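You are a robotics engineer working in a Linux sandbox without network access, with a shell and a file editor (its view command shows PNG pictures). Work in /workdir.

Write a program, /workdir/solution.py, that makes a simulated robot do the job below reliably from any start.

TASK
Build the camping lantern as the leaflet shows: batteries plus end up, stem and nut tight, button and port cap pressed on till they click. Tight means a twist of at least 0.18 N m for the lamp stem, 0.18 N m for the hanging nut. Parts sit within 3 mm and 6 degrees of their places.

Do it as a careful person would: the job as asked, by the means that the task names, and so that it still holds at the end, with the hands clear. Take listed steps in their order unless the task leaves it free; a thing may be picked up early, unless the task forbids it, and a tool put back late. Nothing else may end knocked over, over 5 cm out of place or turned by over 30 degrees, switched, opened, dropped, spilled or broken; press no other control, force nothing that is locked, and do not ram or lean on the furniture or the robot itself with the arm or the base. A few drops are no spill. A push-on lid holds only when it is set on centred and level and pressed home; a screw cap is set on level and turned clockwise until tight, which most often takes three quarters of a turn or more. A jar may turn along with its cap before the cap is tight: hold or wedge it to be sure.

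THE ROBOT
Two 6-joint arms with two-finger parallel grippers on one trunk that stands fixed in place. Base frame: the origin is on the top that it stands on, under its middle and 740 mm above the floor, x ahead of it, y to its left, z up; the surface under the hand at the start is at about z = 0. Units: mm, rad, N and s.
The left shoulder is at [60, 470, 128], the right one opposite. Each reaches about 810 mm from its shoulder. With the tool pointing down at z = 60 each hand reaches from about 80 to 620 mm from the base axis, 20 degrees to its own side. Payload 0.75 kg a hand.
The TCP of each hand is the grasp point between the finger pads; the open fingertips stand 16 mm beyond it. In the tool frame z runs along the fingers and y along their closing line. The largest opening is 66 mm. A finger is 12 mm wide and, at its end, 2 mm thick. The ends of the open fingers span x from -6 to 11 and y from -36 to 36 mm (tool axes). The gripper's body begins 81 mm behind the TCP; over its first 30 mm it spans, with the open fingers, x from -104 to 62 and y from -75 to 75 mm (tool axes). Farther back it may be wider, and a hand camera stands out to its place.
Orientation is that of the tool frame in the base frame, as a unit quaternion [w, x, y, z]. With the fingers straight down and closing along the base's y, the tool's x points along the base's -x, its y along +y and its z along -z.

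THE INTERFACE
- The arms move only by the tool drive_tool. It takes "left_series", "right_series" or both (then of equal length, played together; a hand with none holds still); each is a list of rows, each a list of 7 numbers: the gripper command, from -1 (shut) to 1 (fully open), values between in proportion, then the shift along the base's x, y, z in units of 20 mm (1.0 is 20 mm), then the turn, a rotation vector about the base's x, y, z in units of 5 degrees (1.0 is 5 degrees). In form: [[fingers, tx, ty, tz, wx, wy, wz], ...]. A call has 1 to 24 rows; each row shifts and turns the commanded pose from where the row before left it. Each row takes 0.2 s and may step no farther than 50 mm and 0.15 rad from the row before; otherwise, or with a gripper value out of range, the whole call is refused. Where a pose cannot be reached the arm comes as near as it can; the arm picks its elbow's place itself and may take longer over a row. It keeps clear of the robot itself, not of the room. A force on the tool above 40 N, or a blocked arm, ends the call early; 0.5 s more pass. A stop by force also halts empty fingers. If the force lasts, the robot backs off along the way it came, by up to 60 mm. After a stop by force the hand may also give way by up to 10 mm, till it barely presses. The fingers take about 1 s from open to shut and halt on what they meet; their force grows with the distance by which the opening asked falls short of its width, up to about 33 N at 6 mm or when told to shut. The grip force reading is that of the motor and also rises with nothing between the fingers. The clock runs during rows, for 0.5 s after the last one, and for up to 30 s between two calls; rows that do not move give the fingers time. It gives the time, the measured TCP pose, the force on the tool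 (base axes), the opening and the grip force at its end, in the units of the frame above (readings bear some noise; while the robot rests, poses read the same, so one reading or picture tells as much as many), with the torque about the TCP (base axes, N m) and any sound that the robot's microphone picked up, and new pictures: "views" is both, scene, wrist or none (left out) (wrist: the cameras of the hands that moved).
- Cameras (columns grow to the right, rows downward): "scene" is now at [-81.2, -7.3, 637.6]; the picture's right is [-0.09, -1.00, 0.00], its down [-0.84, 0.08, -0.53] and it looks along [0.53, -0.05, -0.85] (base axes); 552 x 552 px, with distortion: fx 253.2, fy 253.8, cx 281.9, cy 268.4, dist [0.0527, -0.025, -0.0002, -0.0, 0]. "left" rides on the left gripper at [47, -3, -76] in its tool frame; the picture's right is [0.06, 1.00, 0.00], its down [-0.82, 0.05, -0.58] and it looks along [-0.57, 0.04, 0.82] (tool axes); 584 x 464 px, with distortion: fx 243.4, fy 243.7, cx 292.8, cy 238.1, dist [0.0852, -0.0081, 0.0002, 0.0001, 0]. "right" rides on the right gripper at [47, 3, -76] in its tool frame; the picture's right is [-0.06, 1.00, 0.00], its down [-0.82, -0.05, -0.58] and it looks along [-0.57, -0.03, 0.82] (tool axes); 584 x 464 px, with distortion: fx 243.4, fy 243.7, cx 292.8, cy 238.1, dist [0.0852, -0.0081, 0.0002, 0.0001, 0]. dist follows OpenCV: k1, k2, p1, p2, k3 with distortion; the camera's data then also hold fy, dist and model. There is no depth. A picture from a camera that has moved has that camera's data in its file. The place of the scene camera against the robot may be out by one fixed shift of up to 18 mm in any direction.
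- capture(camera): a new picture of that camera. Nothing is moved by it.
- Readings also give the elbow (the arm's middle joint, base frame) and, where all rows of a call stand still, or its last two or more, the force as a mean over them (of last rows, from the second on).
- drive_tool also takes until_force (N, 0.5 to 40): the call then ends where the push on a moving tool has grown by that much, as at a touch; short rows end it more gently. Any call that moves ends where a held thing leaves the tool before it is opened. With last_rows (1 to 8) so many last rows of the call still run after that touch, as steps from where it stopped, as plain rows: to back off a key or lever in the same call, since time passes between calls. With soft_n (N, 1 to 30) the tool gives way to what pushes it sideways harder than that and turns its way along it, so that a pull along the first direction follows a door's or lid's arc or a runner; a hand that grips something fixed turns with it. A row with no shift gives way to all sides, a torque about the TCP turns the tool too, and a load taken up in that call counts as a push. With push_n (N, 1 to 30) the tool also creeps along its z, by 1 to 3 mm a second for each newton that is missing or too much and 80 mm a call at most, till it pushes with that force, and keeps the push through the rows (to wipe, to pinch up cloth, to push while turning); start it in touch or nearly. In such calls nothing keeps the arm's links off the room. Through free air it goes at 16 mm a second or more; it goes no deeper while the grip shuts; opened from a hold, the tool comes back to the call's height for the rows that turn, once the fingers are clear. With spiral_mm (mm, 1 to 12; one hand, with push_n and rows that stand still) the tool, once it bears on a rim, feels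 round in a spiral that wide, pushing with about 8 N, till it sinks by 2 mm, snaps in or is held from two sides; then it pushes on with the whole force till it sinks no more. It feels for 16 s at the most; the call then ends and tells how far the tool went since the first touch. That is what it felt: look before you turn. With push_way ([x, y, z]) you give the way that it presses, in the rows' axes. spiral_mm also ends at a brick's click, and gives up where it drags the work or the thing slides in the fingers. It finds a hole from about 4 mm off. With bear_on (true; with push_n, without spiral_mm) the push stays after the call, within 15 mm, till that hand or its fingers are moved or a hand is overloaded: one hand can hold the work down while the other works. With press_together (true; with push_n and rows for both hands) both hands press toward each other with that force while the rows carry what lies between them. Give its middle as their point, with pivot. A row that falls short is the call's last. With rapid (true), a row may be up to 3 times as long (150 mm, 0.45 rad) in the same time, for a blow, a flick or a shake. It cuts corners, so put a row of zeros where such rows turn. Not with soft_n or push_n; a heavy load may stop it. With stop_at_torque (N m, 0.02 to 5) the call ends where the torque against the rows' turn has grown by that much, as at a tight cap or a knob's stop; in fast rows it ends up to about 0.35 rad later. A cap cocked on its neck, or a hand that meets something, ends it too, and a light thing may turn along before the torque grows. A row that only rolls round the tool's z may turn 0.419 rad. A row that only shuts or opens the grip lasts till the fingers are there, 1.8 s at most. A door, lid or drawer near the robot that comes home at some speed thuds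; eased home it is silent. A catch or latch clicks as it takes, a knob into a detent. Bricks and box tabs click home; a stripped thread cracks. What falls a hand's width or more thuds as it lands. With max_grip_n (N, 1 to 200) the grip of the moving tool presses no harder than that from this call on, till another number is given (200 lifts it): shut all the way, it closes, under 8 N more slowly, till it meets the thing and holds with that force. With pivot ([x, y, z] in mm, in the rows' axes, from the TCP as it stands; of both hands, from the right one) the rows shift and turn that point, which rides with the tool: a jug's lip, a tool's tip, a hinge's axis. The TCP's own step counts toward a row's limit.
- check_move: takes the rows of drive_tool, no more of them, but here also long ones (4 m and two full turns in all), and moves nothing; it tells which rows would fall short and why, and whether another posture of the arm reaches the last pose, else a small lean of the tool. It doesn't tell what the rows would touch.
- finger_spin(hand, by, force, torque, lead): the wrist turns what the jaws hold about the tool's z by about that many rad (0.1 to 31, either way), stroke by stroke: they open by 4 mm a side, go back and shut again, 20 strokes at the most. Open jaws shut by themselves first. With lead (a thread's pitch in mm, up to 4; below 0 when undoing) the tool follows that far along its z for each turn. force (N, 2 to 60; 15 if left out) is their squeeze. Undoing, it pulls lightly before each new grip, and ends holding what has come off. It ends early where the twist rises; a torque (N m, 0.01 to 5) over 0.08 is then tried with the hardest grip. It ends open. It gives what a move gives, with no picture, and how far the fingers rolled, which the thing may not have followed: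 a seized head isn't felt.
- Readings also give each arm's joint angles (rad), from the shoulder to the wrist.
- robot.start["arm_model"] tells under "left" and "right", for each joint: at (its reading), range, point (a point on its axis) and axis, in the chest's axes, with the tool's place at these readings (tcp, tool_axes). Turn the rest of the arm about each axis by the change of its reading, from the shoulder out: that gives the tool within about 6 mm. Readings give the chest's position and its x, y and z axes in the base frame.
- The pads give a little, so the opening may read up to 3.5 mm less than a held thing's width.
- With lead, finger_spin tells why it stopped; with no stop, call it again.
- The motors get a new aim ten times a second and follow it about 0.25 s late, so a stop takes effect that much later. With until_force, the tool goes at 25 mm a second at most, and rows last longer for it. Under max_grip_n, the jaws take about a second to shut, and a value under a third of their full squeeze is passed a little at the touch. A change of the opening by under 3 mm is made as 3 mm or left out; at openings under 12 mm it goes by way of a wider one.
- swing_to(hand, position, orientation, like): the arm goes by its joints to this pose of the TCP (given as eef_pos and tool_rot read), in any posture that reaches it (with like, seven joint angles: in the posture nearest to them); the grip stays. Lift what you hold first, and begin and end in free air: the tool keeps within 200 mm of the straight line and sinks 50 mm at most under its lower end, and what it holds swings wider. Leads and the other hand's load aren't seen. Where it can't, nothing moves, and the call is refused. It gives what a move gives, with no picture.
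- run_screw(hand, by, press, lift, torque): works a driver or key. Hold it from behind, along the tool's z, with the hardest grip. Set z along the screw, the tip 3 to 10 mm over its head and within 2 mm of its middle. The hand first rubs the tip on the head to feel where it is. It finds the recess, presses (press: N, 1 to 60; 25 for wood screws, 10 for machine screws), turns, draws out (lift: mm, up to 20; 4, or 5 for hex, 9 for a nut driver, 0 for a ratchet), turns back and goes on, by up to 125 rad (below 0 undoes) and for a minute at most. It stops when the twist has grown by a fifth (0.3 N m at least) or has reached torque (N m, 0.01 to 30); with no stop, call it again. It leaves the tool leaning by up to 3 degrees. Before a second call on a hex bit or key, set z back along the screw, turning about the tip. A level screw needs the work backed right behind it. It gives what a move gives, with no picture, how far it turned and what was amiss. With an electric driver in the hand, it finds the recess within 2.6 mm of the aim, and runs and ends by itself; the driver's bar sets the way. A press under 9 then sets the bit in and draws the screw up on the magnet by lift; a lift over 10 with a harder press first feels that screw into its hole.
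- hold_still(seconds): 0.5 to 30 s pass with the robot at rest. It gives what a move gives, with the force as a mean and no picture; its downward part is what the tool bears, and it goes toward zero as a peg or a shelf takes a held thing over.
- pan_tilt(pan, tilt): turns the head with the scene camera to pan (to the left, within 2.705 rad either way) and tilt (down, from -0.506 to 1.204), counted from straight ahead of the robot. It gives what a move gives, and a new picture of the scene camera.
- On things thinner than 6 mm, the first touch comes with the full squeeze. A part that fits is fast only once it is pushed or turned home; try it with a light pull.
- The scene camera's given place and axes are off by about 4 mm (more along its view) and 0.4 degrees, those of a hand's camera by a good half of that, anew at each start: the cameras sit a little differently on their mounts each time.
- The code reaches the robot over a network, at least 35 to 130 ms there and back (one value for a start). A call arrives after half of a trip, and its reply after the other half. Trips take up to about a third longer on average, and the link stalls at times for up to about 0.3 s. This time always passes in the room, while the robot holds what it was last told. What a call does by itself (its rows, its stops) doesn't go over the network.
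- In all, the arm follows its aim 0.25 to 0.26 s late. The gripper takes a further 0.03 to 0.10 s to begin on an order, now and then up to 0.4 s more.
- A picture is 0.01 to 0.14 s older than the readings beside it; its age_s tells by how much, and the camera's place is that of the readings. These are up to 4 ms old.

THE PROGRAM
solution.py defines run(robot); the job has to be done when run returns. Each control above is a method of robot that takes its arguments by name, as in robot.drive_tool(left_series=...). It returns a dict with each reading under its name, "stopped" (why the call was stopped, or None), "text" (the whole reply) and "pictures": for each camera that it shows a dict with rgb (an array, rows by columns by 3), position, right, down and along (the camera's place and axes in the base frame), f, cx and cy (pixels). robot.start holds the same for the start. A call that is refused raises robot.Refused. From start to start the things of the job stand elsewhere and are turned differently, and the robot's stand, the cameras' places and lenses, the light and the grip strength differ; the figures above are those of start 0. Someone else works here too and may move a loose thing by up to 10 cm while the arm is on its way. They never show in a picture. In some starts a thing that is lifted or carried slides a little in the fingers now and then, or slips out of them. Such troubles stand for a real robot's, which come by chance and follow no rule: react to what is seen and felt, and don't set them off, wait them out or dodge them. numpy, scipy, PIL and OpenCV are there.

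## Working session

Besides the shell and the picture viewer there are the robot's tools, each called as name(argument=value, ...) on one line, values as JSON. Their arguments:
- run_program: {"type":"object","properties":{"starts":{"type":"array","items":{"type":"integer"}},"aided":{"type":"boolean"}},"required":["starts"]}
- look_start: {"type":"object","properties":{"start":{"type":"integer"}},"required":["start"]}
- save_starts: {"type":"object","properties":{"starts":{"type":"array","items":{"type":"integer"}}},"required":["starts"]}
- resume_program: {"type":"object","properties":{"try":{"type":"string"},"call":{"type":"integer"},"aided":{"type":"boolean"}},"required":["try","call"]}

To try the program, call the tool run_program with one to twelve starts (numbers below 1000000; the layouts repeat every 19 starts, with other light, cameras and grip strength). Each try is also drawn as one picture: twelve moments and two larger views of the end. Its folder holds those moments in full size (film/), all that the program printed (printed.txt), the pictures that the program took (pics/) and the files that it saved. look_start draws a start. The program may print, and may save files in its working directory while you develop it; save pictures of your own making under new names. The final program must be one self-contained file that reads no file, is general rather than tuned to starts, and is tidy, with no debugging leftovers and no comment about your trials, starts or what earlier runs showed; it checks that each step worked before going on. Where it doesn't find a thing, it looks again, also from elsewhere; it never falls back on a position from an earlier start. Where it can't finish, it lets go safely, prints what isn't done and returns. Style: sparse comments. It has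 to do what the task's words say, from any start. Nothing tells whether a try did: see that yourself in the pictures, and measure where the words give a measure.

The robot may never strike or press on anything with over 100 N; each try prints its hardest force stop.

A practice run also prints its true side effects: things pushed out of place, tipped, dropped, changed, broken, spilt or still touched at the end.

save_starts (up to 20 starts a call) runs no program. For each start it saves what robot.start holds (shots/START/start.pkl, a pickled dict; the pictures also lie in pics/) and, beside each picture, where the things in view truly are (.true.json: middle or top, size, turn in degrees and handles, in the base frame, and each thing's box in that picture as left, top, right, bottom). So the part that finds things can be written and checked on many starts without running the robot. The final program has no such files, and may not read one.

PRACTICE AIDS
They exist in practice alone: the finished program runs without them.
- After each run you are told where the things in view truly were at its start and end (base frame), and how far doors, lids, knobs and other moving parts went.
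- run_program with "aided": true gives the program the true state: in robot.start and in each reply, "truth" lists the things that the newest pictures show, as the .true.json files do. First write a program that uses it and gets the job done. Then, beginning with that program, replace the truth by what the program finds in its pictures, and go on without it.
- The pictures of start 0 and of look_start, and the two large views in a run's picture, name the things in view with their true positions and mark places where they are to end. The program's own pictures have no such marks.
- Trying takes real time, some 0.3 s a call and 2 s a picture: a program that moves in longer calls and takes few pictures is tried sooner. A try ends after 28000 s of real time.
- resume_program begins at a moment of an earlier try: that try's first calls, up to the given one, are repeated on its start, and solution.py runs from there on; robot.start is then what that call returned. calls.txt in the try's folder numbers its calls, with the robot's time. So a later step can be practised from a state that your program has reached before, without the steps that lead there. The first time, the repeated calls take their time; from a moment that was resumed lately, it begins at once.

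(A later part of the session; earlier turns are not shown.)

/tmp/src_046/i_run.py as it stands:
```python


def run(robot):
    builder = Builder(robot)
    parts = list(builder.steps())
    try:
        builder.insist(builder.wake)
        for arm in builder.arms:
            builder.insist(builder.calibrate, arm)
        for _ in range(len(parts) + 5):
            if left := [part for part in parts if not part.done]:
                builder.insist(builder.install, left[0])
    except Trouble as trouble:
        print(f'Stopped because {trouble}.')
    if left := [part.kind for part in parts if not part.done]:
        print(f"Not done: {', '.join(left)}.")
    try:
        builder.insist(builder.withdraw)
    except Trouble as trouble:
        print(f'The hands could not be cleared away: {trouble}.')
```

```bash
cd /workdir; cat src/g_skills.py
```

```text
# ---------------------------------------------------------------- handling

GRIPS = {  # height on the thing when it stands and when it lies, width there, squeeze
    'base': (62, 0, 8, 200), 'button': (14, 12, 25, 25), 'cap': (14, 11, 18, 10), 'battery': (43, 41, 26, 200),
    'cover': (38, 0, 50, 200), 'stem': (60, 55, 25, 200), 'seal': (12.5, 0, 4.5, 200), 'diffuser': (62, 58, 36, 15),
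    'globe': (96, 96, 56, 20), 'rod': (147, 145, 6, 200), 'reflector': (19.5, 0, 29, 200), 'hood': (36, 0, 44, 200),
    'nut': (14, 16, 33, 200)}
ASIDE = {'stem': (1.8, 0, 0), 'nut': (1.8, 0, 0), 'seal': (3, 27.8, 0)}
LENGTHS = {'battery': 50, 'button': 18, 'cap': 16, 'nut': 46}  # of what can be gripped by its ends


def grip_point(thing):
    return Z * (LENGTHS[thing.kind] / 2 if thing.endwise else GRIPS[thing.kind][int(thing.lies)])


def grip_width(thing):
    return LENGTHS[thing.kind] if thing.endwise else GRIPS[thing.kind][2]


def grip(kind, point, azimuth, pitch):
    """The tool pose that holds a thing with this point on its axis; the seal is held by its wall."""
    return tool_at(np.maximum(point, (-np.inf, -np.inf, 10)) + heading(azimuth) @ ASIDE.get(kind, (0, 0, 0)), azimuth, pitch)


class Handler(Lookout):
    """Taking things up and setting them down."""

    def effort(self, arm, T, rise, width, cloud):
        """How awkward it is to come down to a tool pose from rise above it. After failures, chance has a say."""
        path = [arm.joints(shifted(T, Z * h)) for h in np.linspace(0, rise, int(rise / 25) + 2)]
        gap = all(q is not None for q in path) and min(arm.clearance(q, cloud, width) for q in path)
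        if gap <= 2:
            return np.inf
        elbow, wrist = np.min(path, 0)[[2, 4]]
        return 20 / min(gap, 25) + 0.3 / min(wrist, 0.8) + 0.5 / (elbow - 0.35) + abs(path[0][5]) / 2.6 \
            + self.failures * self.chance.uniform(0, 0.7)

    def azimuths(self, arm, point):
        return self.base.yaw + (round((arm.outward(point) - self.base.yaw) / (15 * DEG)) + np.arange(-11, 12)) * 15 * DEG

    def taking(self, arm, thing, azimuth, pitch, cloud, T):
        """The effort to grip the thing at T."""
        point = carry(T, grip_point(thing))
        return self.effort(arm, grip(thing.kind, point, azimuth, pitch), self.overhead(thing) + 50, grip_width(thing) + 16, cloud)

    def overhead(self, thing):
        """How far above their grip the fingers are clear of the thing."""
        top = GRIPS[thing.kind][2] / 2 if thing.lies else thing.shape.height - grip_point(thing)[2]
        return top + 10

    def make_way(self, arm, point):
        if norm((self.other(arm).at - point)[:2]) < 250:
            self.park(self.other(arm))

    def pick(self, arm, thing, azimuth, pitch):
        clear, point, yaw = self.overhead(thing), grip_point(thing), thing.yaw

        def above(rise):
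            T = grip(thing.kind, carry(thing.pose(), point), azimuth + (thing.yaw - yaw) * thing.lies, pitch)
            return shifted(T, Z * rise)
        self.make_way(arm, thing.at)
        arm.opening = grip_width(thing) + 16
        back = shifted(above(clear + 50), -70 * np.sin(max(pitch, 0)) * level(azimuth))
        arm.travel(back if self.effort(arm, back, 0, 66, arm.obstacles()) < 8 else above(clear + 50))
        self.follow(arm, thing)
        arm.line(above(clear + 14))
        self.follow(arm, thing)
        arm.settle(above(clear + 3), within=2)
        arm.line(above(4), rest=3)
        self.look(arm, thing)
        arm.settle(above(0), within=0.7)
        thing.rest, thing.source = np.eye(4) if thing.parent else thing.pose(), (thing.parent, thing.relative())
        self.close(arm, thing)
        if thing is not self.base:
            arm.shift(Z * 60)
            self.look(arm, thing)

    def close(self, arm, thing):
        width = grip_width(thing)
        arm.set_jaws(0, GRIPS[thing.kind][3])
        if not max(width - 6, 1) < arm.width < width + 3:
            arm.set_jaws(width + 16)
            raise Trouble(f'the {thing.kind} is not in the grip')
        if thing.lies:  # the jaws turn it square
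            turn, point = wrap(4 * (bearing(arm.pose()[:3, 1]) - thing.yaw)) / 4, grip_point(thing)
            thing.local = thing.local @ frame(point, rot(thing.local[2, :3] * turn)) @ frame(-point)
        thing.pass_to(arm, np.array([0.3, 2, 0.3, 0.01, 0.01, 0.01]), PAD)
        thing.pin(grip_point(thing), arm, Y, -ASIDE.get(thing.kind, (0, 0))[1], 0.3)
        arm.load, arm.held_width, thing.fitted = thing, arm.width, False

    def holding(self, arm, foot, azimuth):
        """The tool pose that stands the held thing upright with its foot at the given point."""
        T = inv(arm.load.relative())
        return upright(*foot, azimuth + PI / 2 - bearing(T[:3, 1])) @ T

    def release(self, arm, by=11):
        """Slacken the grip before opening it, so that the thing gets no kick."""
        thing, arm.load = arm.load, None
        if thing.held:
            thing.put(None, thing.pose(), np.zeros(6))
        arm.set_jaws(0, 1)
        arm.set_jaws(grip_width(thing) + (6 if thing.kind == 'seal' else by), 1)
        arm.drive([], max_grip_n=200)
        thing.endwise = False

    def hindering(self, thing, margin, *poses):
        """What lies within margin of the thing at or between these poses; None stands for the robot itself."""
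        sides = ConvexHull(np.vstack([carry(T, thing.shape.cloud)[:, :2] for T in poses])).equations
        clouds = {t: carry(t.pose(), t.shape.cloud) for t in self.things if t.known and thing not in (t, t.parent)}
        return [t for t, cloud in {None: np.vstack(FIXTURES), **clouds}.items()
                if ((cloud[:, :2] @ sides[:, :2].T + sides[:, 2]).max(1) < margin).any()]

    def drag(self, arm, T):
        """Slide the held base, which is too heavy to lift, to the pose T."""
        try:
            for _ in range(3):
                arm.line(shifted(T, Z) @ inv(self.base.relative()), step=8)
        finally:
            arm.relax()
            self.release(arm, 24)
            self.base.put(None, upright(*self.base.at[:2], 0, self.base.yaw), 4 * JOSTLE)
            arm.shift(Z * 80)
            self.park(arm)
            self.base.found = False

    def set_down(self, arm, T):
        """Put the held thing down in the pose T."""
        thing = arm.load
        self.make_way(arm, T[:3, 3])
        arm.travel(shifted(T, Z * 60) @ inv(thing.relative()))
        self.look(arm, thing)
        arm.feed(shifted(T, Z * (35 if thing.kind == 'rod' else 12)) @ inv(thing.relative()), thing.relative()[:3, 3], 20)
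        arm.feed(shifted(T, Z * -8) @ inv(thing.relative()), thing.relative()[:3, 3], 3, give=4)
        self.release(arm, 16)
        thing.put(None, T, 4 * JOSTLE * (1, 1, 1, 1, 1, thing.lies), thing.middle)
        arm.shift(Z * (self.overhead(thing) + 30))

    def lay_aside(self, arm):
        """Put the held thing back into the rack, or down on the nearest free place."""
        thing, cloud = arm.load, arm.obstacles(alone=True)
        if thing.source[0] is self.rack:
            self.set_down(arm, self.rack.pose() @ thing.source[1])
            return thing.put(*thing.source, JOSTLE)
        for T in self.places(thing, range(0, 360, 30)):
            if not self.hindering(thing, 20, T) and self.effort(arm, T @ inv(thing.relative()), 60, 66, cloud) < 8:
                return self.set_down(arm, T)
        raise Trouble(f'no room for the {thing.kind}')

    def grips(self, arm, thing, cloud):
        """The cost, azimuth and pitch of each way in which an arm can take a thing up."""
        square = thing.yaw + thing.endwise * PI / 2
        azimuths = square + np.radians([0, -20, 20, 180, 160, 200]) if thing.lies else self.azimuths(arm, thing.at)
        for azimuth, pitch in itertools.product(azimuths, np.arange(-40, 61, 10) * DEG):
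            if (cost := self.taking(arm, thing, azimuth, pitch, cloud, thing.pose())) < np.inf:
                yield cost + 2 * abs(pitch) + 10 * thing.lies * abs(np.sin(azimuth - square)), azimuth, pitch

    def move(self, thing, goals):
        """Bring the thing to the first of these poses that an arm can reach. False if there is no way."""
        clouds = {arm: arm.obstacles([thing], alone=True) for arm in self.arms}
        for thing.endwise in (False, thing.lies and thing.kind in LENGTHS):
            if grips := [(arm, *way) for arm in self.arms for way in self.grips(arm, thing, clouds[arm])]:
                break
        for T in itertools.islice(goals, 40 * bool(grips)):
            turn = rotvec(T[:3, :3] @ thing.pose()[:3, :3].T)[2]
            pull = unit(T[:3, 3] - thing.at) * (thing is self.base)  # best borne by a pad, not by friction
            costs = [cost + self.taking(arm, thing, azimuth + turn, pitch, clouds[arm], T) + abs(level(azimuth) @ pull)
                     for arm, cost, azimuth, pitch in grips]
            if min(costs) < np.inf:
                arm, _, azimuth, pitch = grips[np.argmin(costs)]
                self.pick(arm, thing, azimuth, pitch)
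                (self.drag if thing is self.base else self.set_down)(arm, T)
                self.survey()
                return True
        thing.endwise = False
        return False

    def shoves(self, thing, distance):
        """The ways to push a thing into the open with the shut fingertips: an arm and its poses at start and end."""
        own, middle = carry(thing.pose(), thing.shape.cloud), thing.middle * (1, 1, 0)
        clouds = {arm: arm.obstacles([thing], alone=True) for arm in self.arms}
        around = cKDTree(clouds[self.arms[0]])

        def room(way):
            return np.minimum([around.query(own + way * d)[0].min() for d in np.linspace(0, distance, 6)], 30)
        ways = [way for way in level(np.arange(0, 360, 15) * DEG) if room(way).min() > min(room(way)[0] - 4, 10)]
        for way in sorted(ways, key=lambda way: norm(middle + way * distance - 300 * X) - room(way).sum()):
            rear = middle + way * ((own - middle) @ way).min() + 4 * Z
            for pitch, arm in itertools.product(np.radians([0, 25, -15, -30, 50, -40]), self.arms):
                for R in (heading(azimuth, pitch) for azimuth in self.azimuths(arm, middle)):
                    start, end = (frame(rear + way * d - R @ (3, 0, 14), R) for d in (-12, distance - 5))
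                    if self.effort(arm, start, 50, 0, np.vstack([clouds[arm], own])) < np.inf \
                            and self.effort(arm, end, 50, 0, clouds[arm]) < np.inf:
                        yield arm, start, end

    def shove(self, thing, distance=45):
        """Push a thing away from what hems it in. False if there is no way."""
        was, (arm, start, end) = thing.middle, next(self.shoves(thing, distance), [None] * 3)
        if arm:
            self.make_way(arm, was)
            arm.opening = 20
            arm.travel(shifted(start, Z * 50))
            self.follow(arm, thing)
            arm.set_jaws(0)
            arm.feed(shifted(start, thing.middle - was), PAD, 12)
            arm.line(shifted(end, thing.middle - was), step=3)
            way, thing.tumbled = unit((end - start)[:3, 3]), thing.kind in TOPPLING
            thing.put(None, shifted(thing.pose(), way * (distance - 5)), 8 * JOSTLE)
            arm.shift(Z * 50 - 10 * way)
        return bool(arm)

    def clear_away(self, thing, distance, *poses):
        """Move a loose part to a free place at a distance from these poses."""
        if thing.tumbled:
            self.hunt(thing)
        distant = (T for T in self.places(thing) if min(apart(T, P)[0] for P in poses) > distance + thing.shape.radius)
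        return self.move(thing, (T for T in distant if not self.hindering(thing, 35, T)))

    def places(self, thing, turns=(0,), step=20):
        """Poses of the thing all over the middle of the table, the nearest first."""
        rest = thing.rest if thing.parent else thing.pose()
        spots = sorted(grid(range(130, 460, step), range(-360, 361, step), [rest[2, 3]]), key=lambda p: norm(p - thing.at))
        return (frame(p, rot(Z * turn * DEG) @ rest[:3, :3]) for p in spots for turn in turns)

    def screened(self, arm, T, point, margin):
        """Whether a thing hides the point from the camera of the arm at T."""
        sight = [point, carry(T, arm.camera.relative()[:3, 3])]
        rays = [(t.shape, *carry(inv(t.pose()), sight)) for t in self.things if t.known and not t.held]
        return any(shape.hides(p[None], eye, margin)[0] for shape, p, eye in rays)

    def post(self, arm, point, work, across=None):
        """Put the idle hand, clear of the other's poses of work, where it sees the point square to a direction."""
        across = np.cross(Z, work[0][:3, 1]) if across is None else across
        worker, best, chosen = self.other(arm), np.inf, None
        cloud = np.vstack([arm.obstacles()] + [worker.cloud(inverse(worker.shoulder, T, False)) for T in work]
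                          + [carry(T @ worker.load.relative(), worker.load.shape.cloud) for T in work if worker.load])
        for distance, pitch, turn in itertools.product((170, 200, 240), range(70, 0, -10), range(-60, 61, 20)):
            R = heading(arm.outward(point) + turn * DEG, pitch * DEG)
            T = arm.facing(point, distance, R)
            q = arm.joints(T)
            cost = abs(turn) / 6 + abs(pitch - 45) + distance / 2 + 120 * (1 - abs(R[:, 1] @ across))
            if cost < best and q is not None and q[4] > 0.35 and T[2, 3] > 50 and arm.clearance(q, cloud, 66) > 25:
                if (cost := cost + 60 * self.screened(arm, T, point + 15 * Z, 3)) < best:
                    best, chosen = cost, T
        if chosen is None:
            return self.park(arm)
        arm.opening = 66
        arm.travel(chosen)

    def hover(self, point, distance, axis=np.zeros(3)):
        """A hand's view of the point, if possible a free one from above and square to the given axis."""
        best, chosen = np.inf, None
        for arm in self.arms:
            cloud = arm.obstacles(alone=True)
            for azimuth, pitch in itertools.product(self.azimuths(arm, point), (10, 0, 25, 40, -20)):
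                T = arm.facing(point, distance, heading(azimuth, pitch * DEG))
                cost = abs(pitch - 10) / 30 + 4 * abs(level(azimuth) @ axis)
                if cost < best and (cost := cost + self.effort(arm, T, 0, 66, cloud)) < best:
                    if (cost := cost + 5 * self.screened(arm, T, point + 10 * Z, 8)) < best:
                        best, chosen = cost, (arm, T)
        if chosen:
            arm, T = chosen
            arm.opening = 66
            with contextlib.suppress(NoWay):
                self.park(self.other(arm))
                arm.travel(T)
                return self.look(arm)[0]

    def examine(self, thing):
        """Look closely at how a thing rests, and turn it on its side if it is upside down. False if it isn't there."""
        for _ in range(3):
            thing.found = False
            view = self.hover(thing.middle, 125 + 1.3 * thing.shape.span, thing.pose()[:3, 2] * thing.lies)
            if not view or not self.find(view, thing, 60):
                return False
            wrong = self.world.wrong_way_round(view, thing)
            if wrong and not thing.lies:
                self.lay_over(thing)
            elif wrong is not None:
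                if wrong:
                    thing.swap_ends()
                thing.tumbled = False
                return True
        raise Trouble(f'the ends of the {thing.kind} cannot be told apart')

    def hunt(self, thing):
        """Search with the hands' cameras, first where the thing was last seen and then all over the table."""
        thing.tumbled, last = True, thing.middle * (1, 1, 0)
        if thing.found and self.examine(thing):
            return
        for spot in [last] + sorted(grid((120, 340, 560), (-450, -170, 170, 450), [0]), key=lambda p: norm(p - last)):
            view = self.hover(spot, 330)
            if view and self.find(view, thing) and self.examine(thing):
                return
        raise Trouble(f'the {thing.kind} is nowhere to be seen')

    def lay_over(self, thing, pitch=55 * DEG):
        ways = [(self.taking(arm, thing, azimuth, pitch, arm.obstacles([thing], alone=True), thing.pose()), arm, azimuth)
                for arm in self.arms for azimuth in self.azimuths(arm, thing.at)]
        cost, arm, azimuth = min(ways, key=lambda way: way[0])
        if cost == np.inf:
            return self.move(thing, (T for T in self.places(thing, step=60) if not self.hindering(thing, 70, T)))
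        thing.tumbled = False
        self.pick(arm, thing, azimuth, pitch)
        thing.tumbled = True
        thing.rest = frame(Z * thing.shape.radius, heading(azimuth, pitch - PI / 2) @ thing.relative()[:3, :3])
        self.lay_aside(arm)

    def calibrate(self, arm):
        """Look at the base from several sides, which shows the errors of the arm's joints."""
        self.survey()
        for turn, height in ((0, 200), (-70, 150), (70, 150)):
            azimuth = arm.outward(self.base.at) + turn * DEG
            for pitch in np.arange(0, 60, 10) * DEG:
                T = tool_at(self.base.at + Z * height - 40 * level(azimuth), azimuth, pitch)
                if self.effort(arm, T, 0, 66, arm.obstacles()) < 3:
                    arm.travel(T)
                    self.follow(arm, self.base)
                    break
```

```bash
cd /workdir; sed -n 1,260p src/h_build.py
```

```text
# ---------------------------------------------------------------- building

SEATS = {  # heights of a part's foot: clear of what it goes on, where fits begin, as far as it is lowered, and home
    'button': (48, [48], 44, 41.5), 'cap': (48, [48], 44, 41.5), 'battery': (40, [40], 11, 12), 'cover': (100, [80], 41, 42),
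    'stem': (100, [100], 94, 88), 'seal': (225, [], 85, 86), 'diffuser': (225, [168], 87.5, 88),
    'globe': (225, [88], 82, 78), 'rod': (72, [40], 23, 20), 'reflector': (225, [225, 178], 171, 171.5),
    'hood': (225, [225, 203, 180], 171.5, 172), 'nut': (225, [225], 221, 211)}
PITCHES = {'seal': [50]}
FREE_STROKES = {'stem': 3, 'nut': 5}
TIGHT = 0.33
SEATED = np.array([0.7, 0.7, 2, 0.025, 0.025, 0])
SWAYS = np.array([p for p in grid(*[np.arange(-11.2, 11.3, 0.4)] * 2, [0]) if norm(p) < 11.5])  # of a rod's top in its hole


class Builder(Handler):
    """The steps of the leaflet."""

    def spot(self, thing, z):
        return carry(self.base.pose(), (*thing.place, z))

    def foot(self, thing):
        return carry(inv(self.base.pose()), thing.at)

    def surroundings(self, arm, thing):
        return arm.obstacles([thing] + self.every('stem') * (thing.kind == 'seal'), alone=True)

    def plan(self, thing, T):
        """The arm, azimuth and pitch with which a part at T is best taken so that it can be fitted."""
        top, _, low, _ = SEATS[thing.kind]
        seat, best, chosen = self.spot(thing, low) + grip_point(thing), np.inf, None
        for arm in self.arms:
            cloud = self.surroundings(arm, thing)
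            if thing.lies:
                yaw = bearing(T[:3, 2])
                ways = [([yaw], p, p + 90) for p in (-38, -30, -20, -10, 0)] + [([yaw + PI], 50, -40)]
            else:
                ways = [(self.azimuths(arm, T[:3, 3]), p, p) for p in PITCHES.get(thing.kind, (0, 10, 20, 30, 40, -10, -20))]
            for azimuths, before, after in ways:
                cost = (abs(before) + abs(after) + 8 * (thing.kind == 'rod') * max(10 - after, 0)) * DEG
                first, take = min((self.taking(arm, thing, a, before * DEG, cloud, T), a) for a in azimuths)
                if cost + first + 1 < best:
                    second = min(self.effort(arm, grip(thing.kind, seat, a, after * DEG), top - low + 20,
                                             GRIPS[thing.kind][2] + 12, cloud) for a in self.azimuths(arm, seat))
                    if cost + first + second < best:
                        best, chosen = cost + first + second, (arm, take, before * DEG)
        return chosen

    def handy(self, point, margin=0):
        """Whether one hand can screw the nut onto a lantern there, the other help, and the rods be brought to its far side."""
        reach = [norm((point - arm.shoulder)[:2]) + margin for arm in self.arms]
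        return min(reach) < 492 and max(reach) < 560 and reach[int(self.rack.at[1] < 0)] < 522 and point[0] > 160 + margin

    def corridor(self, T):
        """Poses that the base may take on its way to T, as its console swings round to trail behind."""
        now = self.base.pose()
        swing = np.cross(now[:3, 1], unit(T[:3, 3] - now[:3, 3]))[2]
        return [now] + [T @ upright(0, 0, 0, a) for a in np.linspace(min(swing, 0) - 0.5, max(swing, 0) + 0.5, 5)]

    def loose(self, thing):
        return bool(thing) and thing.kind in SEATS and not thing.parent

    def draw_near(self):
        """Bring the base within good reach, clearing parts from its way if need be."""
        for _ in range(7):
            if self.handy(self.base.at):
                return
            goals = [(self.hindering(self.base, 12, *self.corridor(T)), T) for T in self.places(self.base) if self.handy(T[:3, 3], 12)]
            in_way, T = min(goals, key=lambda goal: sum(1 if self.loose(thing) else 99 for thing in goal[0]))
            if not in_way:
                self.move(self.base, [T for in_way, T in goals if not in_way])
            elif not any(self.clear_away(thing, 160, T, self.base.pose()) for thing in filter(self.loose, in_way)):
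                return

    def compare(self, arm, jostled=0.7):
        """Look at the lantern with both hands' cameras. Returns the things that are seen."""
        for doubt in (jostled, 8):
            self.world.state.loosen(self.base.index, doubt * JOSTLE)
            seen = {t for a in (arm, self.other(arm)) for t, there in self.look(a, self.base)[1].items() if there}
            if any(self.base in (t, t.parent) for t in seen):
                return seen
        self.base.found = False
        raise Trouble('the base is not where it was')

    def blind(self, arm, thing, T):
        """The cost of a pose in which the stem hides a rod's top from the hand's camera."""
        return 5 * (thing.kind == 'rod' and self.screened(arm, T, self.spot(thing, 190), 8))

    def insert(self, arm):
        """Lower the held part to its seat."""
        thing, helper = arm.load, self.other(arm)
        top, fits, low, _ = SEATS[thing.kind]
        force = 27 if thing.kind == 'globe' else 7  # the globe drives the seal home
        gentle = thing.kind == 'rod' or thing.kind in ('reflector', 'hood', 'nut') and self.failures < 3  # rods tip at any jolt
        seat, cloud = self.spot(thing, low), self.surroundings(arm, thing)
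        poses = {a: self.holding(arm, seat, a) for a in self.azimuths(arm, seat)}
        cost, azimuth = min((self.effort(arm, T, top - low + 20, arm.width + 10, cloud) + self.blind(arm, thing, T), a)
                            for a, T in poses.items())
        if cost == np.inf:
            self.lay_aside(arm)
            raise Trouble(f'the {thing.kind} was badly held')

        def at(z, turn=0):
            return self.holding(arm, self.spot(thing, z) + aside, azimuth + turn)

        def lower(z, step, give=7):
            return arm.feed(at(z), thing.relative()[:3, 3], step, give)

        def enter(fit):
            lower(fit + 11, 12)
            if fit == first:
                self.compare(arm)
                across, doubt = thing.doubt(self.base)
                if gentle and doubt > 0.47:
                    with contextlib.suppress(NoWay):
                        self.post(helper, self.spot(thing, fit), work, across)
                        self.compare(arm, 0)
            if lower(max(fit - 4, low), 2, force) or not fits:
                return True
            for turn in (0.15, -0.15, 0) * (thing.kind == 'hood'):  # this sweeps leaning rods under its rim
                if fit - 2.5 < thing.at[2] < low + 15:
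                    arm.line(at(thing.at[2], turn), push_n=4, push_way=[0, 0, -1])
            if thing.at[2] > fit - 2.5 and not gentle:
                arm.push(force + 1, spiral_mm=3 + attempt)
            return fit - 2.5 > thing.at[2] > DECK * (thing.kind in PINS)  # a cap that seems lower has slid in the fingers

        def withdraw(z):
            arm.shift(Z * max(z - thing.at[2], 10))
            self.world.state.loosen(thing.index, 3 * SLIDE)
            self.world.state.loosen(helper.slack, 3 * SLACK)
            self.compare(arm, 3)
        first, aside = max(fits + [low + 3]), 0
        work = [at(z) for z in np.linspace(low, top + 30, 6)]
        self.post(helper, self.spot(thing, 0.8 * first), work)
        arm.travel(at(top + 20))
        if abs(arm.pose()[2, 2]) < 0.6:  # the readings of a level hand are less true
            self.world.state.loosen(arm.slack, 3 * SLACK)
        self.compare(arm)
        for attempt in itertools.count():
            if all(map(enter, fits or [first])):
                break
            withdraw(first + 22 if attempt < 3 else top + 20)
            if attempt == 3:
                raise Trouble(f'the {thing.kind} does not go on')
            aside = level(2.4 * attempt) * 0.5 * attempt
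        for harder in (force + 3, 26) if fits and not lower(low, 8, force) and thing.kind != 'rod' else ():
            if thing.at[2] > low + 3 and gentle:
                arm.push(force)
            elif thing.at[2] > low + 3:
                arm.push(harder, spiral_mm=3)
        if thing.kind == 'globe':
            arm.push(force)
            for aside in (0, *4 * level(np.arange(4) * PI / 2), 0, 0):  # rocking it levels the seal
                arm.line(at(thing.at[2]), push_n=force - 4, push_way=[0, 0, -1])
            arm.relax()
        if thing.kind == 'rod':
            self.compare(arm)
        if fits and (thing.at[2] > low + 5 or thing.kind == 'rod' and norm(self.foot(thing)[:2] - thing.place) > 9):
            withdraw(top + 20)
            raise Trouble(f'the {thing.kind} does not go home')

    def fetch(self, thing):
        """Take a part up so that it can be fitted. Failing that, move it to a better place, or a neighbour away from it."""
        turns = (0, -45, 45, -90, 90, -135, 135, 180) if thing.lies else (0,)
        for self.keep_out in KEEP_OUT:
            thing.endwise = False
            way = self.plan(thing, thing.pose())
            if not way and thing.lies and thing.kind in ('diffuser', 'globe', 'rod'):
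                thing.swap_ends()
                way = self.plan(thing, thing.pose())
            if way:
                return self.pick(way[0], thing, *way[1:])
            better = (T for T in self.places(thing, turns, 60) if not self.hindering(thing, 45, T) and self.plan(thing, T))
            if self.loose(thing) and self.move(thing, better):
                raise Trouble(f'the {thing.kind} had to be moved')
        neighbours = [t for margin in (15, 40, 70) for t in self.hindering(thing, margin, thing.pose())]
        nearest = next(filter(self.loose, neighbours), None)
        if not (nearest and self.clear_away(nearest, 120, thing.pose()) or self.loose(thing) and self.shove(thing)):
            if self.base in neighbours:
                self.shove(self.base)
        raise Trouble(f'the {thing.kind} is hard to get at')

    def leave(self, arm):
        thing = arm.load
        z = SEATS[thing.kind][3] if thing.kind in ('globe', 'rod') else thing.at[2]
        thing.put(self.base, upright(*thing.place, z), SEATED)
        thing.fitted = True
        if thing.kind == 'globe':
            self.one('seal').put(self.base, upright(0, 0, z - 8), np.array([0.3, 0.3, 2, 0.01, 0.01, 0]))
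        if thing.kind == 'rod':
            arm.load = None
            arm.set_jaws(0, 1.5)
            arm.feed(shifted(arm.pose(), -4.5 * Z), PAD, 2, 3)
            self.centre(arm, thing)
            self.balance(arm, thing)
            arm.shift(Z * 45)
        else:
            self.release(arm)
            arm.shift(Z * 30)
            self.confirm(arm, thing)

    def sway(self, view, rod):
        """How far the top of a rod in its hole is from plumb; None if it does not show."""
        score = sum(view.rod_end(self.spot(rod, 180) + SWAYS, self.spot(rod, 30)))
        return SWAYS[score.argmax()] if score.max() > 1.25 else None

    def sight(self, arm, rod):
        """The sway of the rod between an arm's fingers."""
        self.world.state.loosen(self.base.index, 0.5 * JOSTLE)
        return self.sway(self.look(arm, self.base)[0], rod)

    def centre(self, arm, rod):
        """Bring a lightly held rod plumb and let go."""
        for _ in range(3):
            sway = self.sight(arm, rod)
            if sway is None or norm(sway) < 0.7:
                break
            arm.settle(shifted(arm.pose(), -0.9 * sway - 0.7 * Z), within=0.35)
        arm.set_jaws(36)

    def balance(self, arm, rod):
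        """Take a rod again till it stays upright: its hole has so much play that it may tip."""
        misses = 0
        for leeway in np.arange(1, 5, 0.2).clip(2.7):
            sway = self.sight(arm, rod)
            if sway is not None and norm(sway) < leeway:
                return
            if sway is not None:
                arm.settle(shifted(arm.pose(), self.spot(rod, 168) + 0.9 * sway - carry(arm.pose(), PAD)), within=1)
                arm.set_jaws(0, 8)
                self.centre(arm, rod)
            elif (misses := misses + 1) < 3:
                arm.shift(Z * 12)
            else:
                rod.found, rod.fitted, rod.done, rod.tumbled = False, False, False, True
                raise Trouble('the rod is not in its hole')

    def steady(self, _):
        """Once all rods stand, check them from above and straighten any that has tipped since."""
        for _ in range(4 * all(rod.fitted for rod in self.every('rod'))):
            self.world.state.loosen(self.base.index, JOSTLE)
            view = self.hover(self.base.at + 180 * Z, 180, self.base.pose()[:3, 0])
            sways = {rod: view and self.sway(view, rod) for rod in self.every('rod')}
            rod = next((rod for rod, sway in sways.items() if sway is not None and norm(sway) > 4), None)
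            if not rod:
                return
            arm = self.approach(rod, 168, 45, 36, (10, 20, 30, 40))[0]
            arm.shift(-25 * Z)
            self.balance(arm, rod)
            arm.shift(Z * 45)

    def side_view(self, arm):
        """A hand's view of the hooded lantern; None if it does not show."""
        hood = self.one('hood')
        for doubt in (1, 5):
            self.world.state.loosen(self.base.index, 0.3 * doubt * JOSTLE)
            self.world.state.loosen(arm.slack, doubt * SLACK)
            view, seen = self.look(arm, self.base)
            if not seen.get(hood):
                hood.put(self.base, upright(0, 0, SEATS['hood'][3]), SEATED)
            if max(seen.get(thing) or 0 for thing in (self.base, hood)) > 0.6:
```

```bash
cd /workdir; sed -n 260,502p src/h_build.py; cat src/i_run.py
```

```text
            if max(seen.get(thing) or 0 for thing in (self.base, hood)) > 0.6:
                return view

    def side_sways(self):
        """The sway of each rod under the hood, as seen from four sides."""
        rods, scores = self.every('rod'), []
        for turn, arm in itertools.product((PI / 4, -PI / 4), self.arms):
            with contextlib.suppress(NoWay):
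                self.post(arm, self.base.at + 100 * Z, [self.other(arm).pose()], level(self.base.yaw + turn))
                if view := self.side_view(arm):
                    scores.append([self.world.slants(view, rod, SWAYS) for rod in rods])
        if len(scores) < 2:
            raise Trouble('the lantern does not show from the side')
        return zip(rods, SWAYS[np.argmax(np.sum(scores, 0) - 0.03 * (SWAYS ** 2).sum(1), 1)])

    def stand_up(self, rod, sway):
        """Take a tipped rod from the side and bring it plumb."""
        def at(sway, back=0):
            return frame(self.spot(rod, z) + sway * (z - 30) / 150 - R @ (PAD + Z * (3 + back)), R)
        ways = []
        for arm in self.arms:
            cloud = arm.obstacles([rod], alone=True)
            for z, azimuth, pitch in itertools.product((148, 100), self.azimuths(arm, rod.at), np.radians([50, 70, 90])):
                R = heading(azimuth, pitch)
                cost = max(self.effort(arm, T, 0, 20, cloud) for T in (at(sway), at(0), at(sway, 45)))
                ways.append((cost - z / 15, arm, z, R))
        cost, arm, z, R = min(ways, key=lambda way: way[0])
        if cost == np.inf:
            raise Trouble('no hand gets at a leaning rod')
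        self.park(self.other(arm))
        arm.opening = 40
        arm.travel(at(sway, 45))
        try:
            for back, arm.opening in ((20, 30), (0, 20)):
                if not self.side_view(arm):
                    raise Trouble('the lantern does not show from the side')
                arm.line(at(sway, back), step=8)
                arm.settle(at(sway, back), within=0.5 + back / 20)
            arm.set_jaws(0, 8)
            arm.settle(shifted(at(0), -0.7 * Z), within=0.35)
        finally:
            arm.set_jaws(20)
            arm.line(at(0, 60))

    def inspect(self):
        """Look the lantern over, and stand up the rods that have tipped under its hood."""
        self.survey()
        for _ in range(2):
            tipped = [(rod, sway) for rod, sway in self.side_sways() if norm(sway) > 5]
            if not tipped:
                return
            for rod, sway in tipped:
                self.stand_up(rod, sway)
        raise Trouble('a rod may still lean')

    def level_hood(self, hood):
        """A hood that sits askew rests on a leaning rod."""
        if lean(hood.pose()) > 3 * DEG and self.failures < 4:
            self.inspect()

    def put_on(self, thing):
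        if not thing.held:
            self.fetch(thing)
        arm, self.clicks, thing.strokes = thing.parent, 0, 0
        self.insert(arm)
        self.leave(arm)

    def confirm(self, arm, thing):
        """Make sure that a part has stayed on the lantern: if it doesn't show there, look for it on the table."""
        seen = self.compare(arm, 2.5)
        arm.shift(Z * 15 + 45 * np.cross(Z, arm.pose()[:3, 1]) * (thing.kind == 'seal'))
        if thing not in seen and thing.kind != 'globe':
            thing.found, thing.tumbled = False, True
            self.survey()
            thing.found, thing.fitted = True, thing.parent is self.base
            if not thing.fitted:
                raise Trouble(f'the {thing.kind} fell off')

    def approach(self, thing, z, rise, width, pitches):
        """Bring the better placed hand to rise above a height on a fitted part. Returns its arm, azimuth and pitch."""
        point, ways = self.spot(thing, z), []
        for arm in self.arms:
            cloud = arm.obstacles([thing], alone=True)
            for azimuth, pitch in itertools.product(self.azimuths(arm, point), np.radians(pitches)):
                T = tool_at(point, azimuth, pitch)
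                bother = 3 * pitch + apart(arm.pose(), T)[1] / 3 + norm(point - arm.shoulder) / 200 + self.blind(arm, thing, T)
                ways.append((self.effort(arm, T, rise, width, cloud) + bother, arm, azimuth, pitch))
        cost, arm, azimuth, pitch = min(ways, key=lambda way: way[0])
        if cost == np.inf:
            raise Trouble(f'no hand gets at the fitted {thing.kind}')
        self.post(self.other(arm), self.spot(thing, 0.8 * z), [tool_at(point + Z * h, azimuth, pitch) for h in (0, rise)])
        arm.set_jaws(width)
        arm.travel(tool_at(point + Z * rise, azimuth, pitch))
        self.compare(arm)
        return arm, azimuth, pitch

    def press(self, thing):
        """Press the button or the cap with shut fingertips till it clicks."""
        arm, azimuth, pitch = self.approach(thing, 66, 30, 0, (0, 10, 20))
        arm.settle(shifted(tool_at(self.spot(thing, 76), azimuth, pitch), -8 * pitch * level(azimuth)), within=1)
        arm.push(30 if thing.strokes else 28)
        arm.shift(Z * 40)
        thing.strokes += 1
        if self.clicks:
            return thing.put(self.base, upright(*thing.place, SEATS[thing.kind][3]), np.array([0.4, 0.4, 0.7, 0.01, 0.01, 0]))
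        self.confirm(arm, thing)
        if thing.strokes < 3:
            raise Trouble(f'the {thing.kind} did not click')
        print(f'The {thing.kind} was pressed three times, but no click was heard.')

    def brace(self, arm, work):
        """Hold the base down with the idle hand's fingertips, clear of the other hand's poses of work."""
        worker, best, chosen = self.other(arm), -np.inf, None
        fixed = arm.obstacles([self.base], alone=True)
        moving = np.vstack([worker.cloud(inverse(worker.shoulder, T, False)) for T in work])
        for side, pitch, turn, roll in itertools.product(range(4), (30, 40, 50, 60), range(-60, 61, 20), (0, -1, 1)):
            point = carry(self.base.pose(), (58 + 3 * (side == 3)) * level(side * PI / 2) + Z * DECK)
            R = heading(arm.outward(point) + turn * DEG, pitch * DEG) @ rot(Z * roll * PI / 2)
            T = frame(point - R @ (5, 0, 16), R)
            q = arm.joints(T)
            if q is not None and q[4] > 0.35 and arm.joints(shifted(T, Z * 15 - 30 * R[:, 2])) is not None:
                merit = min(arm.clearance(q, fixed, 0), 6) * 5 - abs(turn) / 20 - pitch / 20 + 30
                if merit > best and (merit := merit - max(30 - arm.clearance(q, moving, 0), 0)) > best:
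                    best, chosen = merit, T
        if chosen is None:
            raise Trouble('no hand can hold the base')
        arm.opening = 0
        arm.travel(shifted(chosen, Z * 15 - 30 * chosen[:3, 2]))
        arm.line(shifted(chosen, Z * 8))
        arm.settle(shifted(chosen, Z * 5), within=1)
        arm.drive([], rest=8, push_n=12, push_way=[0, 0, -1], bear_on=True)

    def twist(self, arm, angle, rows, **options):
        """Roll the wrist clockwise by an angle a row. Returns the torque against it and whether it was stopped."""
        axis = arm.reading[:3, 2]
        reply = arm.send([np.r_[0, 0, 0, axis * angle]] * rows + [REST] * 3, **options)
        return -axis @ reply[arm.name + '_torque'], bool(reply['stopped'])

    def stroke(self, arm, pace):
        """Turn as far as the wrist allows, and gently once it gets stiff. True when the thread is tight."""
        while arm.q[5] < 2.7 - pace:
            torque, stopped = self.twist(arm, pace, min(int((2.75 - arm.q[5]) / pace), 21), stop_at_torque=0.1, push_n=3)
            for _ in range(20 * (stopped or torque > 0.15)):
                if arm.q[5] < 2.95 and self.twist(arm, 0.015, 1)[0] > TIGHT:
                    return True
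        return False

    def screw(self, thing):
        height, _, width, _ = GRIPS[thing.kind]
        arm = self.approach(thing, thing.at[2] + height, 30, width + 14, (0,))[0]
        helper = self.other(arm)
        arm.line(grip(thing.kind, self.spot(thing, thing.at[2] + height + 3), bearing(-arm.pose()[:3, 0]), 0))
        self.brace(helper, [arm.pose() @ upright(0, 0, 10, a) for a in np.arange(0, 2 * PI, 0.4)])
        tight, there = False, True
        for _ in range(11):
            thing.put(self.base, upright(0, 0, thing.at[2]), np.array([0.2, 0.2, 1.5, 0.003, 0.003, 0]))
            self.twist(arm, (-2.7 - arm.q[5]) / 15, 15)
            self.world.state.loosen(self.base.index, 2 * JOSTLE)
            self.look(arm, self.base)
            arm.settle(grip(thing.kind, carry(thing.pose(), Z * height), bearing(-arm.pose()[:3, 0]), 0))
            arm.set_jaws(0)
            if there := arm.width > width - 6:
                thing.strokes += 1
                tight = self.stroke(arm, 0.26 if thing.strokes <= FREE_STROKES[thing.kind] else 0.1)
            arm.set_jaws(width + 13)
            arm.shift(Z * 12)
            if tight or not there:
                break
        helper.shift(Z * 30 - 30 * helper.pose()[:3, 2])
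        thing.put(self.base, upright(0, 0, SEATS[thing.kind][3] + 1), np.array([0.2, 0.2, 3, 0.003, 0.003, 0]))
        arm.shift(Z * 30)
        if not tight:
            self.confirm(arm, thing)
            raise Trouble(f'the {thing.kind} does not get tight')

    def install(self, thing):
        for arm in self.arms:
            if arm.load and (arm.load is not thing or thing.endwise or thing.tumbled):
                self.lay_aside(arm)
        if self.failures and not self.one('cover').fitted:
            self.base.found = False
        self.survey()
        thing.tumbled |= self.failures >= 3 and self.loose(thing)
        for wanted in [self.base] + [self.rack] * (thing.parent is self.rack) + [thing]:
            if not wanted.found or wanted.tumbled and not wanted.parent:
                self.hunt(wanted)
        if not self.one('battery').fitted and not thing.held:
            self.draw_near()
        if not thing.fitted:
            self.put_on(thing)
        finish = {'button': self.press, 'cap': self.press, 'stem': self.screw, 'rod': self.steady,
                  'hood': self.level_hood, 'nut': self.screw}
        if thing.kind in finish:
            finish[thing.kind](thing)
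        thing.done = True

    def recover(self):
        """Open a hand that has lost its load or was stopped at work, and see whether the load fell back into the rack."""
        for arm in self.arms:
            if (thing := arm.load) and not arm.held_width:
                self.release(arm, 24)
                thing.found, thing.tumbled = thing.source[0] is self.rack, True
                if thing.found:
                    thing.put(*thing.source, WOBBLE if thing.kind == 'rod' else 5 * JOSTLE)
                    thing.found = bool(self.look(arm, self.rack)[1].get(thing))
                arm.shift(Z * 40)
            elif not arm.load and not arm.opening and arm.width > 3:
                arm.set_jaws(arm.width + 14)

    def insist(self, step, *arguments):
        for attempt in itertools.count():
            self.failures = min(attempt, 4)
            try:
                self.recover()
                return step(*arguments)
            except (Trouble, ValueError, cv2.error) as trouble:
                if attempt == 8:
                    raise Trouble(trouble) from None

    def withdraw(self):
        for arm in self.arms:
            if arm.load:
                self.lay_aside(arm)
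        for arm in sorted(self.arms, key=lambda arm: -arm.at[2]):
            self.park(arm)

    def steps(self):
        places = {'battery': WELLS, 'rod': ROD_HOLES, **{kind: [place] for kind, place in PINS.items()}}
        for kind in SEATS:
            for thing, place in zip(self.every(kind), places.get(kind, [(0, 0)])):
                thing.place = np.array(place, float)
                yield thing

    def build(self, parts):
        self.insist(self.wake)
        for arm in self.arms:
            self.insist(self.calibrate, arm)
        for _ in range(len(parts) + 6):
            left = [part for part in parts if not part.done]
            if not left:
                return self.insist(self.inspect)
            self.insist(self.install, left[0])
        raise Trouble('parts keep coming off')


def run(robot):
    builder = Builder(robot)
    parts = list(builder.steps())
    try:
        builder.build(parts)
    except Trouble as trouble:
        left = [part.kind for part in parts if not part.done] + ['last check of the rods']
        print(f"Stopped because {trouble}. Not done: {', '.join(left)}.")
    try:
        builder.insist(builder.withdraw)
    except Trouble as trouble:
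        print(f'The hands could not be cleared away: {trouble}.')
```

```bash
cd /workdir/dev; cat sol_full.py; cat lg.py; cat devjob.py; ls ../runs | tail -15; cat ../runs/049_start141/printed.txt | tail -70
```

```text
import sys; sys.path.insert(0,'/workdir/dev')
from devjob import *
import re
ST=int(re.search(r'start(\d+)',os.getcwd())[1])
DROPS={}.get(ST,[])
SHOVES={}.get(ST,[])
_fetch=Dev.fetch
def fetch(j,t):
    if t.kind in SHOVES:
        SHOVES.remove(t.kind); j.shove(t if j.loose(t) else j.base); raise Trouble('test shove')
    _fetch(j,t)
    if t.kind in DROPS:
        DROPS.remove(t.kind); arm=t.parent; log(j.robot.n,'TEST DROP',t.kind,loud=True)
        if t.kind!='battery': arm.shift(Z*40); arm.shift(30*level(arm.q[0]+2.2))
        arm.opening=arm.width+5; arm.shift(Z*15+20*level(arm.q[0]+2.2)*(t.kind!='battery')); arm.set_jaws(66); arm.shift(Z*20); arm.held_width=0; raise Trouble('test drop')
Dev.fetch=fetch
def main(j):
    lantern.Builder=lambda robot:j
    lantern.run(j.robot); log('END',j.robot.n,loud=True)
def run(robot): guarded(main,robot)
"""lg.py RUN a b [width]: log lines between call numbers"""
import sys,glob,re
f=glob.glob(f'/workdir/runs/{sys.argv[1]}/log.txt')[0]; a,b=int(sys.argv[2]),int(sys.argv[3]); w=int(sys.argv[4]) if len(sys.argv)>4 else 400; n=0
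for l in open(f):
    l=re.sub(r"\s*\d+ \w+ truth: .*","",l); l=re.sub(r"truth: .*","",l); l=re.sub(r"\d+ drive_tool stopped.*changed by as.*","~",l)
    m=re.search(r'(?:^|\s)(\d+) [a-z]',l)
    if m: n=int(m[1])
    l=re.sub(r'\s+',' ',l.replace('(array(','').replace(' ,',',')).strip()
    if a<=n<=b and l and not re.match(r'\d+ (post|park|release|approach|brace)[ a-z]*$',l): print(l if len(l)<w else l[:w//3]+' ... '+l[-2*w//3:])
from dbg import *
import time,os,lantern
def log(*a,loud=False,**k):
    with open('log.txt','a') as f: print(*a,file=f,**k)
    if loud: print(*a,**k)
lantern.print=lambda *a:log(*a,loud=len(a)==1)
class Tap:
    """logs calls; pictures go to png files"""
    def __init__(s,robot,n=0): s.r=robot; s.start=robot.start; s.log=[('start',{},robot.start)]; s.Refused=robot.Refused; s.n=n; s.last=robot.start
    def __getattr__(s,n):
        if n.startswith('__'): raise AttributeError(n)
        def f(**k):
            s.n+=1; r=getattr(s.r,n)(**k)
            if n=='capture': s.pic=r['pictures'][k['camera']]; s.pic['truth']=r.get('truth')
            else:
                s.last=r
                with open('moves.pkl','ab') as f: pickle.dump((s.n,n,k,{a:b for a,b in r.items() if a not in('pictures',)}),f)
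                extra={a:b for a,b in r.items() if not a.startswith(('left','right','chest','head','pictures','text')) and a!='t' and b}
                extra.pop('stops so far',0); extra.pop('truth',0)
                if 'until_force' in k: extra={}; log('~',end='')
                pass
                if extra: log(' ',s.n,n,' '.join(f'{a}: {str(b)[:70 if a=='stopped' else 200]}' for a,b in extra.items() if not a.startswith('stopped ')),loud=any(w in r['text'] for w in ('thud','crack','out of reach')))
            return r
        return f
def show(seen): return ' '.join(f"{'' if ok else '!'}{t.kind[:4]}:{ok:.2f}" for t,ok in seen.items() if ok is not None)
Top=getattr(lantern,'Builder',None) or Handler
class Dev(Top):
    verbose=0
    def __getstate__(s): return {k:v for k,v in s.__dict__.items() if k!='robot'}
    def picture(s,arm=None):
        v=super().picture(arm); os.makedirs('st',exist_ok=True); p=dict(s.robot.pic); p['rgb']=cv2.imencode('.png',p['rgb'])[1]
        pickle.dump((s,arm and arm.name,p),open(f'st/{s.robot.n:04d}.pkl','wb')); return v
    def look(s,arm=None,*a,**k):
        v,seen=super().look(arm,*a,**k)
        log(' ',s.robot.n,'look',arm.name[0] if arm else 's',show(dict(list(seen.items())[:3])),' '.join('!'+t.kind[:4] for t,ok in list(seen.items())[3:] if ok is False),*[(s.foot(x.load).round(1),round(lean(x.load.pose())/DEG,1),seen.get(x.load),x.width) for x in s.arms if x.load])
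        return v,seen
    def mark(s,tag=''):
        pickle.dump(s,open(f'mark{s.robot.n}.pkl','wb')); print('MARK',s.robot.n,tag)
    def say(s,arm,tag,goal=None):
        r=s.robot.last; o=''
        if tag=='dn': print('(%.1f %.1f %.1f F%.0f)'%(*(s.foot(arm.load)-(*goal,0)),r[arm.name+'_ft_force'][2]),end=''); return
        if arm.load:
            B=inv(s.base.pose())@arm.load.pose(); p=B[:3,3].copy()
            if goal is not None: p[:2]-=goal[:2]
            o='foot %s tilt %.1f'%(p.round(1),lean(B)/DEG)
        print(' ',s.robot.n,tag,o,'w %.1f'%arm.width,'F',r[arm.name+'_ft_force'],r['stopped'] or '',r.get('sound') or r.get('sounds') or '')
def begin(robot): return Dev(Tap(robot))
def resume(robot,run,n):
    j=pickle.load(open(glob.glob(f'/workdir/runs/{run}*/mark{n}.pkl')[0],'rb')); j.robot=Tap(robot,n)
    for t in j.things: t.shape=SHAPES[t.kind]
    for a in j.arms:
        if 'left_eef_pos' in robot.start: a.read(robot.start)
    return j
def moment(run,n):
    """the job before a picture, and the view"""
    j,name,p=pickle.load(open(min(glob.glob(f'/workdir/runs/{run}/st/*.pkl'),key=lambda f:abs(int(f[-8:-4])-n)),'rb')); p['rgb']=cv2.imdecode(p['rgb'],1)
    for t in j.things: t.shape=SHAPES[t.kind]
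    j.clicks=0
    for t in j.things: t.__dict__.setdefault('tumbled',False); t.__dict__.setdefault('endwise',False)
    for a in j.arms: a.__dict__.setdefault('opening',66)
    for a in j.arms: a.__dict__.setdefault('home',tool_at(np.array([310,a.shoulder[1]/470*500,290]),.12*a.shoulder[1]/470))
    class R:
        Refused=KeyError
        def capture(s,camera): return {'pictures':{camera:p}}
    for a in j.arms:
        if not hasattr(a,"sag"): a.sag=j.world.state.add(np.zeros(6)); a.lever=np.zeros(6)
    for t in j.things:
        if 'known' in t.__dict__: t.found=t.__dict__.pop('known'); t.fitted=False
    if not j.rack.found and not j.one('stem').parent:
        for thing, place in zip(j.every('stem') + j.every('rod'), [(0, 0)] + SOCKETS): thing.put(j.rack, upright(*place, RACK_BOARD[5]), np.zeros(6)); thing.found = True
    j.keep_out=KEEP_OUT[0]; j.__dict__.setdefault('failures',0); j.__dict__.setdefault('chance',np.random.default_rng(0))
    j.robot=R(); j.__class__=Top; arm=name and j.arms[name=='right']
    return j,arm
Shape.__reduce__=lambda s:(int,())
_line=Arm.correct
def line(s,T,*a,**k):
    r=_line(s,T,*a,**k); j=s.job
    if s.load and s.load is not j.base and getattr(s.load,'place',None) is not None:
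        f=j.foot(s.load)-(*s.load.place,0)
        if norm(f[:2])<30: log('(%.1f %.1f %.1f F%.0f)'%(*f,r[s.name+'_ft_force'][2]),end='')
    return r
Arm.correct=line
def wrapm(name,loud,after=None):
    if not hasattr(Top,name): return
    def f(s,*a,**k):
        d=' '.join(x.kind if isinstance(x,Thing) else x.name[0] if isinstance(x,Arm) else '%.0f'%(x/DEG) if isinstance(x,float) and name=='pick' else '' for x in a)
        log('\n%d %s %s'%(s.robot.n,name,d))
        try: r=getattr(Top,name)(s,*a,**k)
        except Exception as e: log(s.robot.n,name,d,'TROUBLE' if isinstance(e,Trouble) else 'ERROR '+str([(f.name,f.lineno) for f in __import__('traceback').extract_tb(e.__traceback__) if 'lantern' in f.filename][-3:]),str(e)[:75],loud=not getattr(e,'told',0)); e.told=1; raise
        log(s.robot.n,name,' '.join(d.split()),after(s,r,*a,**k) if after else '',loud=loud); return r
    setattr(Dev,name,f)
wrapm('pick',0,lambda s,r,arm,t,*a,**k:'w%.1f'%arm.width)
wrapm('move',1,lambda s,r,t,*a:t.at.round())
wrapm('install',0,lambda s,r,t,*a,**k:'%s tilt %.1f'%((s.foot(t)-(*t.place,0)).round(1),lean(t.pose())/DEG))
def twist(s,arm,*a,**k):
    r=Top.twist(s,arm,*a,**k); log('[%.1f %.2f%s z%.1f]'%(arm.q[5]/DEG,r[0],'S'*r[1],arm.at[2]),end=''); return r
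Dev.twist=twist
wrapm('hunt',0,lambda s,r,t:'%s lean %.0f yaw %.0f'%(t.middle.round(),lean(t.pose())/DEG,t.yaw/DEG))
for n in ('lay_over','lay_aside'): wrapm(n,1)
wrapm('shove',1,lambda s,r,t,*a:(r,t.at.round()))
_det=Arm.detour
def det(s,*a):
    r=_det(s,*a); log(s.job.robot.n if hasattr(s.job,'robot') and hasattr(s.job.robot,'n') else 0,'detour',s.name[0],r and len(r)); return r
Arm.detour=det
wrapm('confirm',0,lambda s,r,arm,t:'%s tilt %.1f'%((s.foot(t)-(*t.place,0)).round(1),lean(t.pose())/DEG))
def sway(s,v,rod):
    r=Top.sway(s,v,rod); log('sway',r is not None and r[:2].round(1)); return r
Dev.sway=sway
def side_sways(j):
    r=list(Top.side_sways(j)); log(j.robot.n,'SWAYS',*['%.1f'%norm(s) for _,s in r],loud=True); return r
Dev.side_sways=side_sways
for n in ('stand_up','inspect','balance','steady','post','brace','park','release','approach','survey'): wrapm(n,0)
def guarded(main,robot):
    import traceback
    j=begin(robot)
    try: main(j)
    except Exception as e:
        print('FAILED',j.robot.n,repr(e),[(f.name,f.lineno) for f in traceback.extract_tb(e.__traceback__) if 'lantern' in f.filename][-4:])
    j.mark()
048_start129
048_start134
048_start137
049_start140
049_start141
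049_start142
049_start143
049_start144
049_start145
049_start146
049_start147
049_start148
049_start149
049_start150
049_start151
50 move base [188. -18.  -0.]
110 pick r cap 78 -40 TROUBLE the right arm fell short
110 park r TROUBLE the right arm finds no free way
110 park r TROUBLE the right arm finds no free way
111 pick r cap 78 -40 TROUBLE the right arm finds no free way
111 park r TROUBLE the right arm finds no free way
111 park r TROUBLE the right arm finds no free way
112 pick r cap 78 -40 TROUBLE the right arm finds no free way
112 park r TROUBLE the right arm finds no free way
112 park r TROUBLE the right arm finds no free way
124 hunt cap TROUBLE the ends of the cap cannot be told apart
132 pick r cap 78 -40 TROUBLE the right arm fell short
141 hunt cap TROUBLE the right arm fell short
146 hunt cap TROUBLE the right arm fell short
160 hunt cap TROUBLE the ends of the cap cannot be told apart
169 hunt cap TROUBLE the right arm fell short
Stopped because the right arm fell short. Not done: cap, battery, battery, battery, battery, cover, stem, seal, diffuser, globe, rod, rod, rod, rod, reflector, hood, nut, last check of the rods.
END 171
MARK 171 
```

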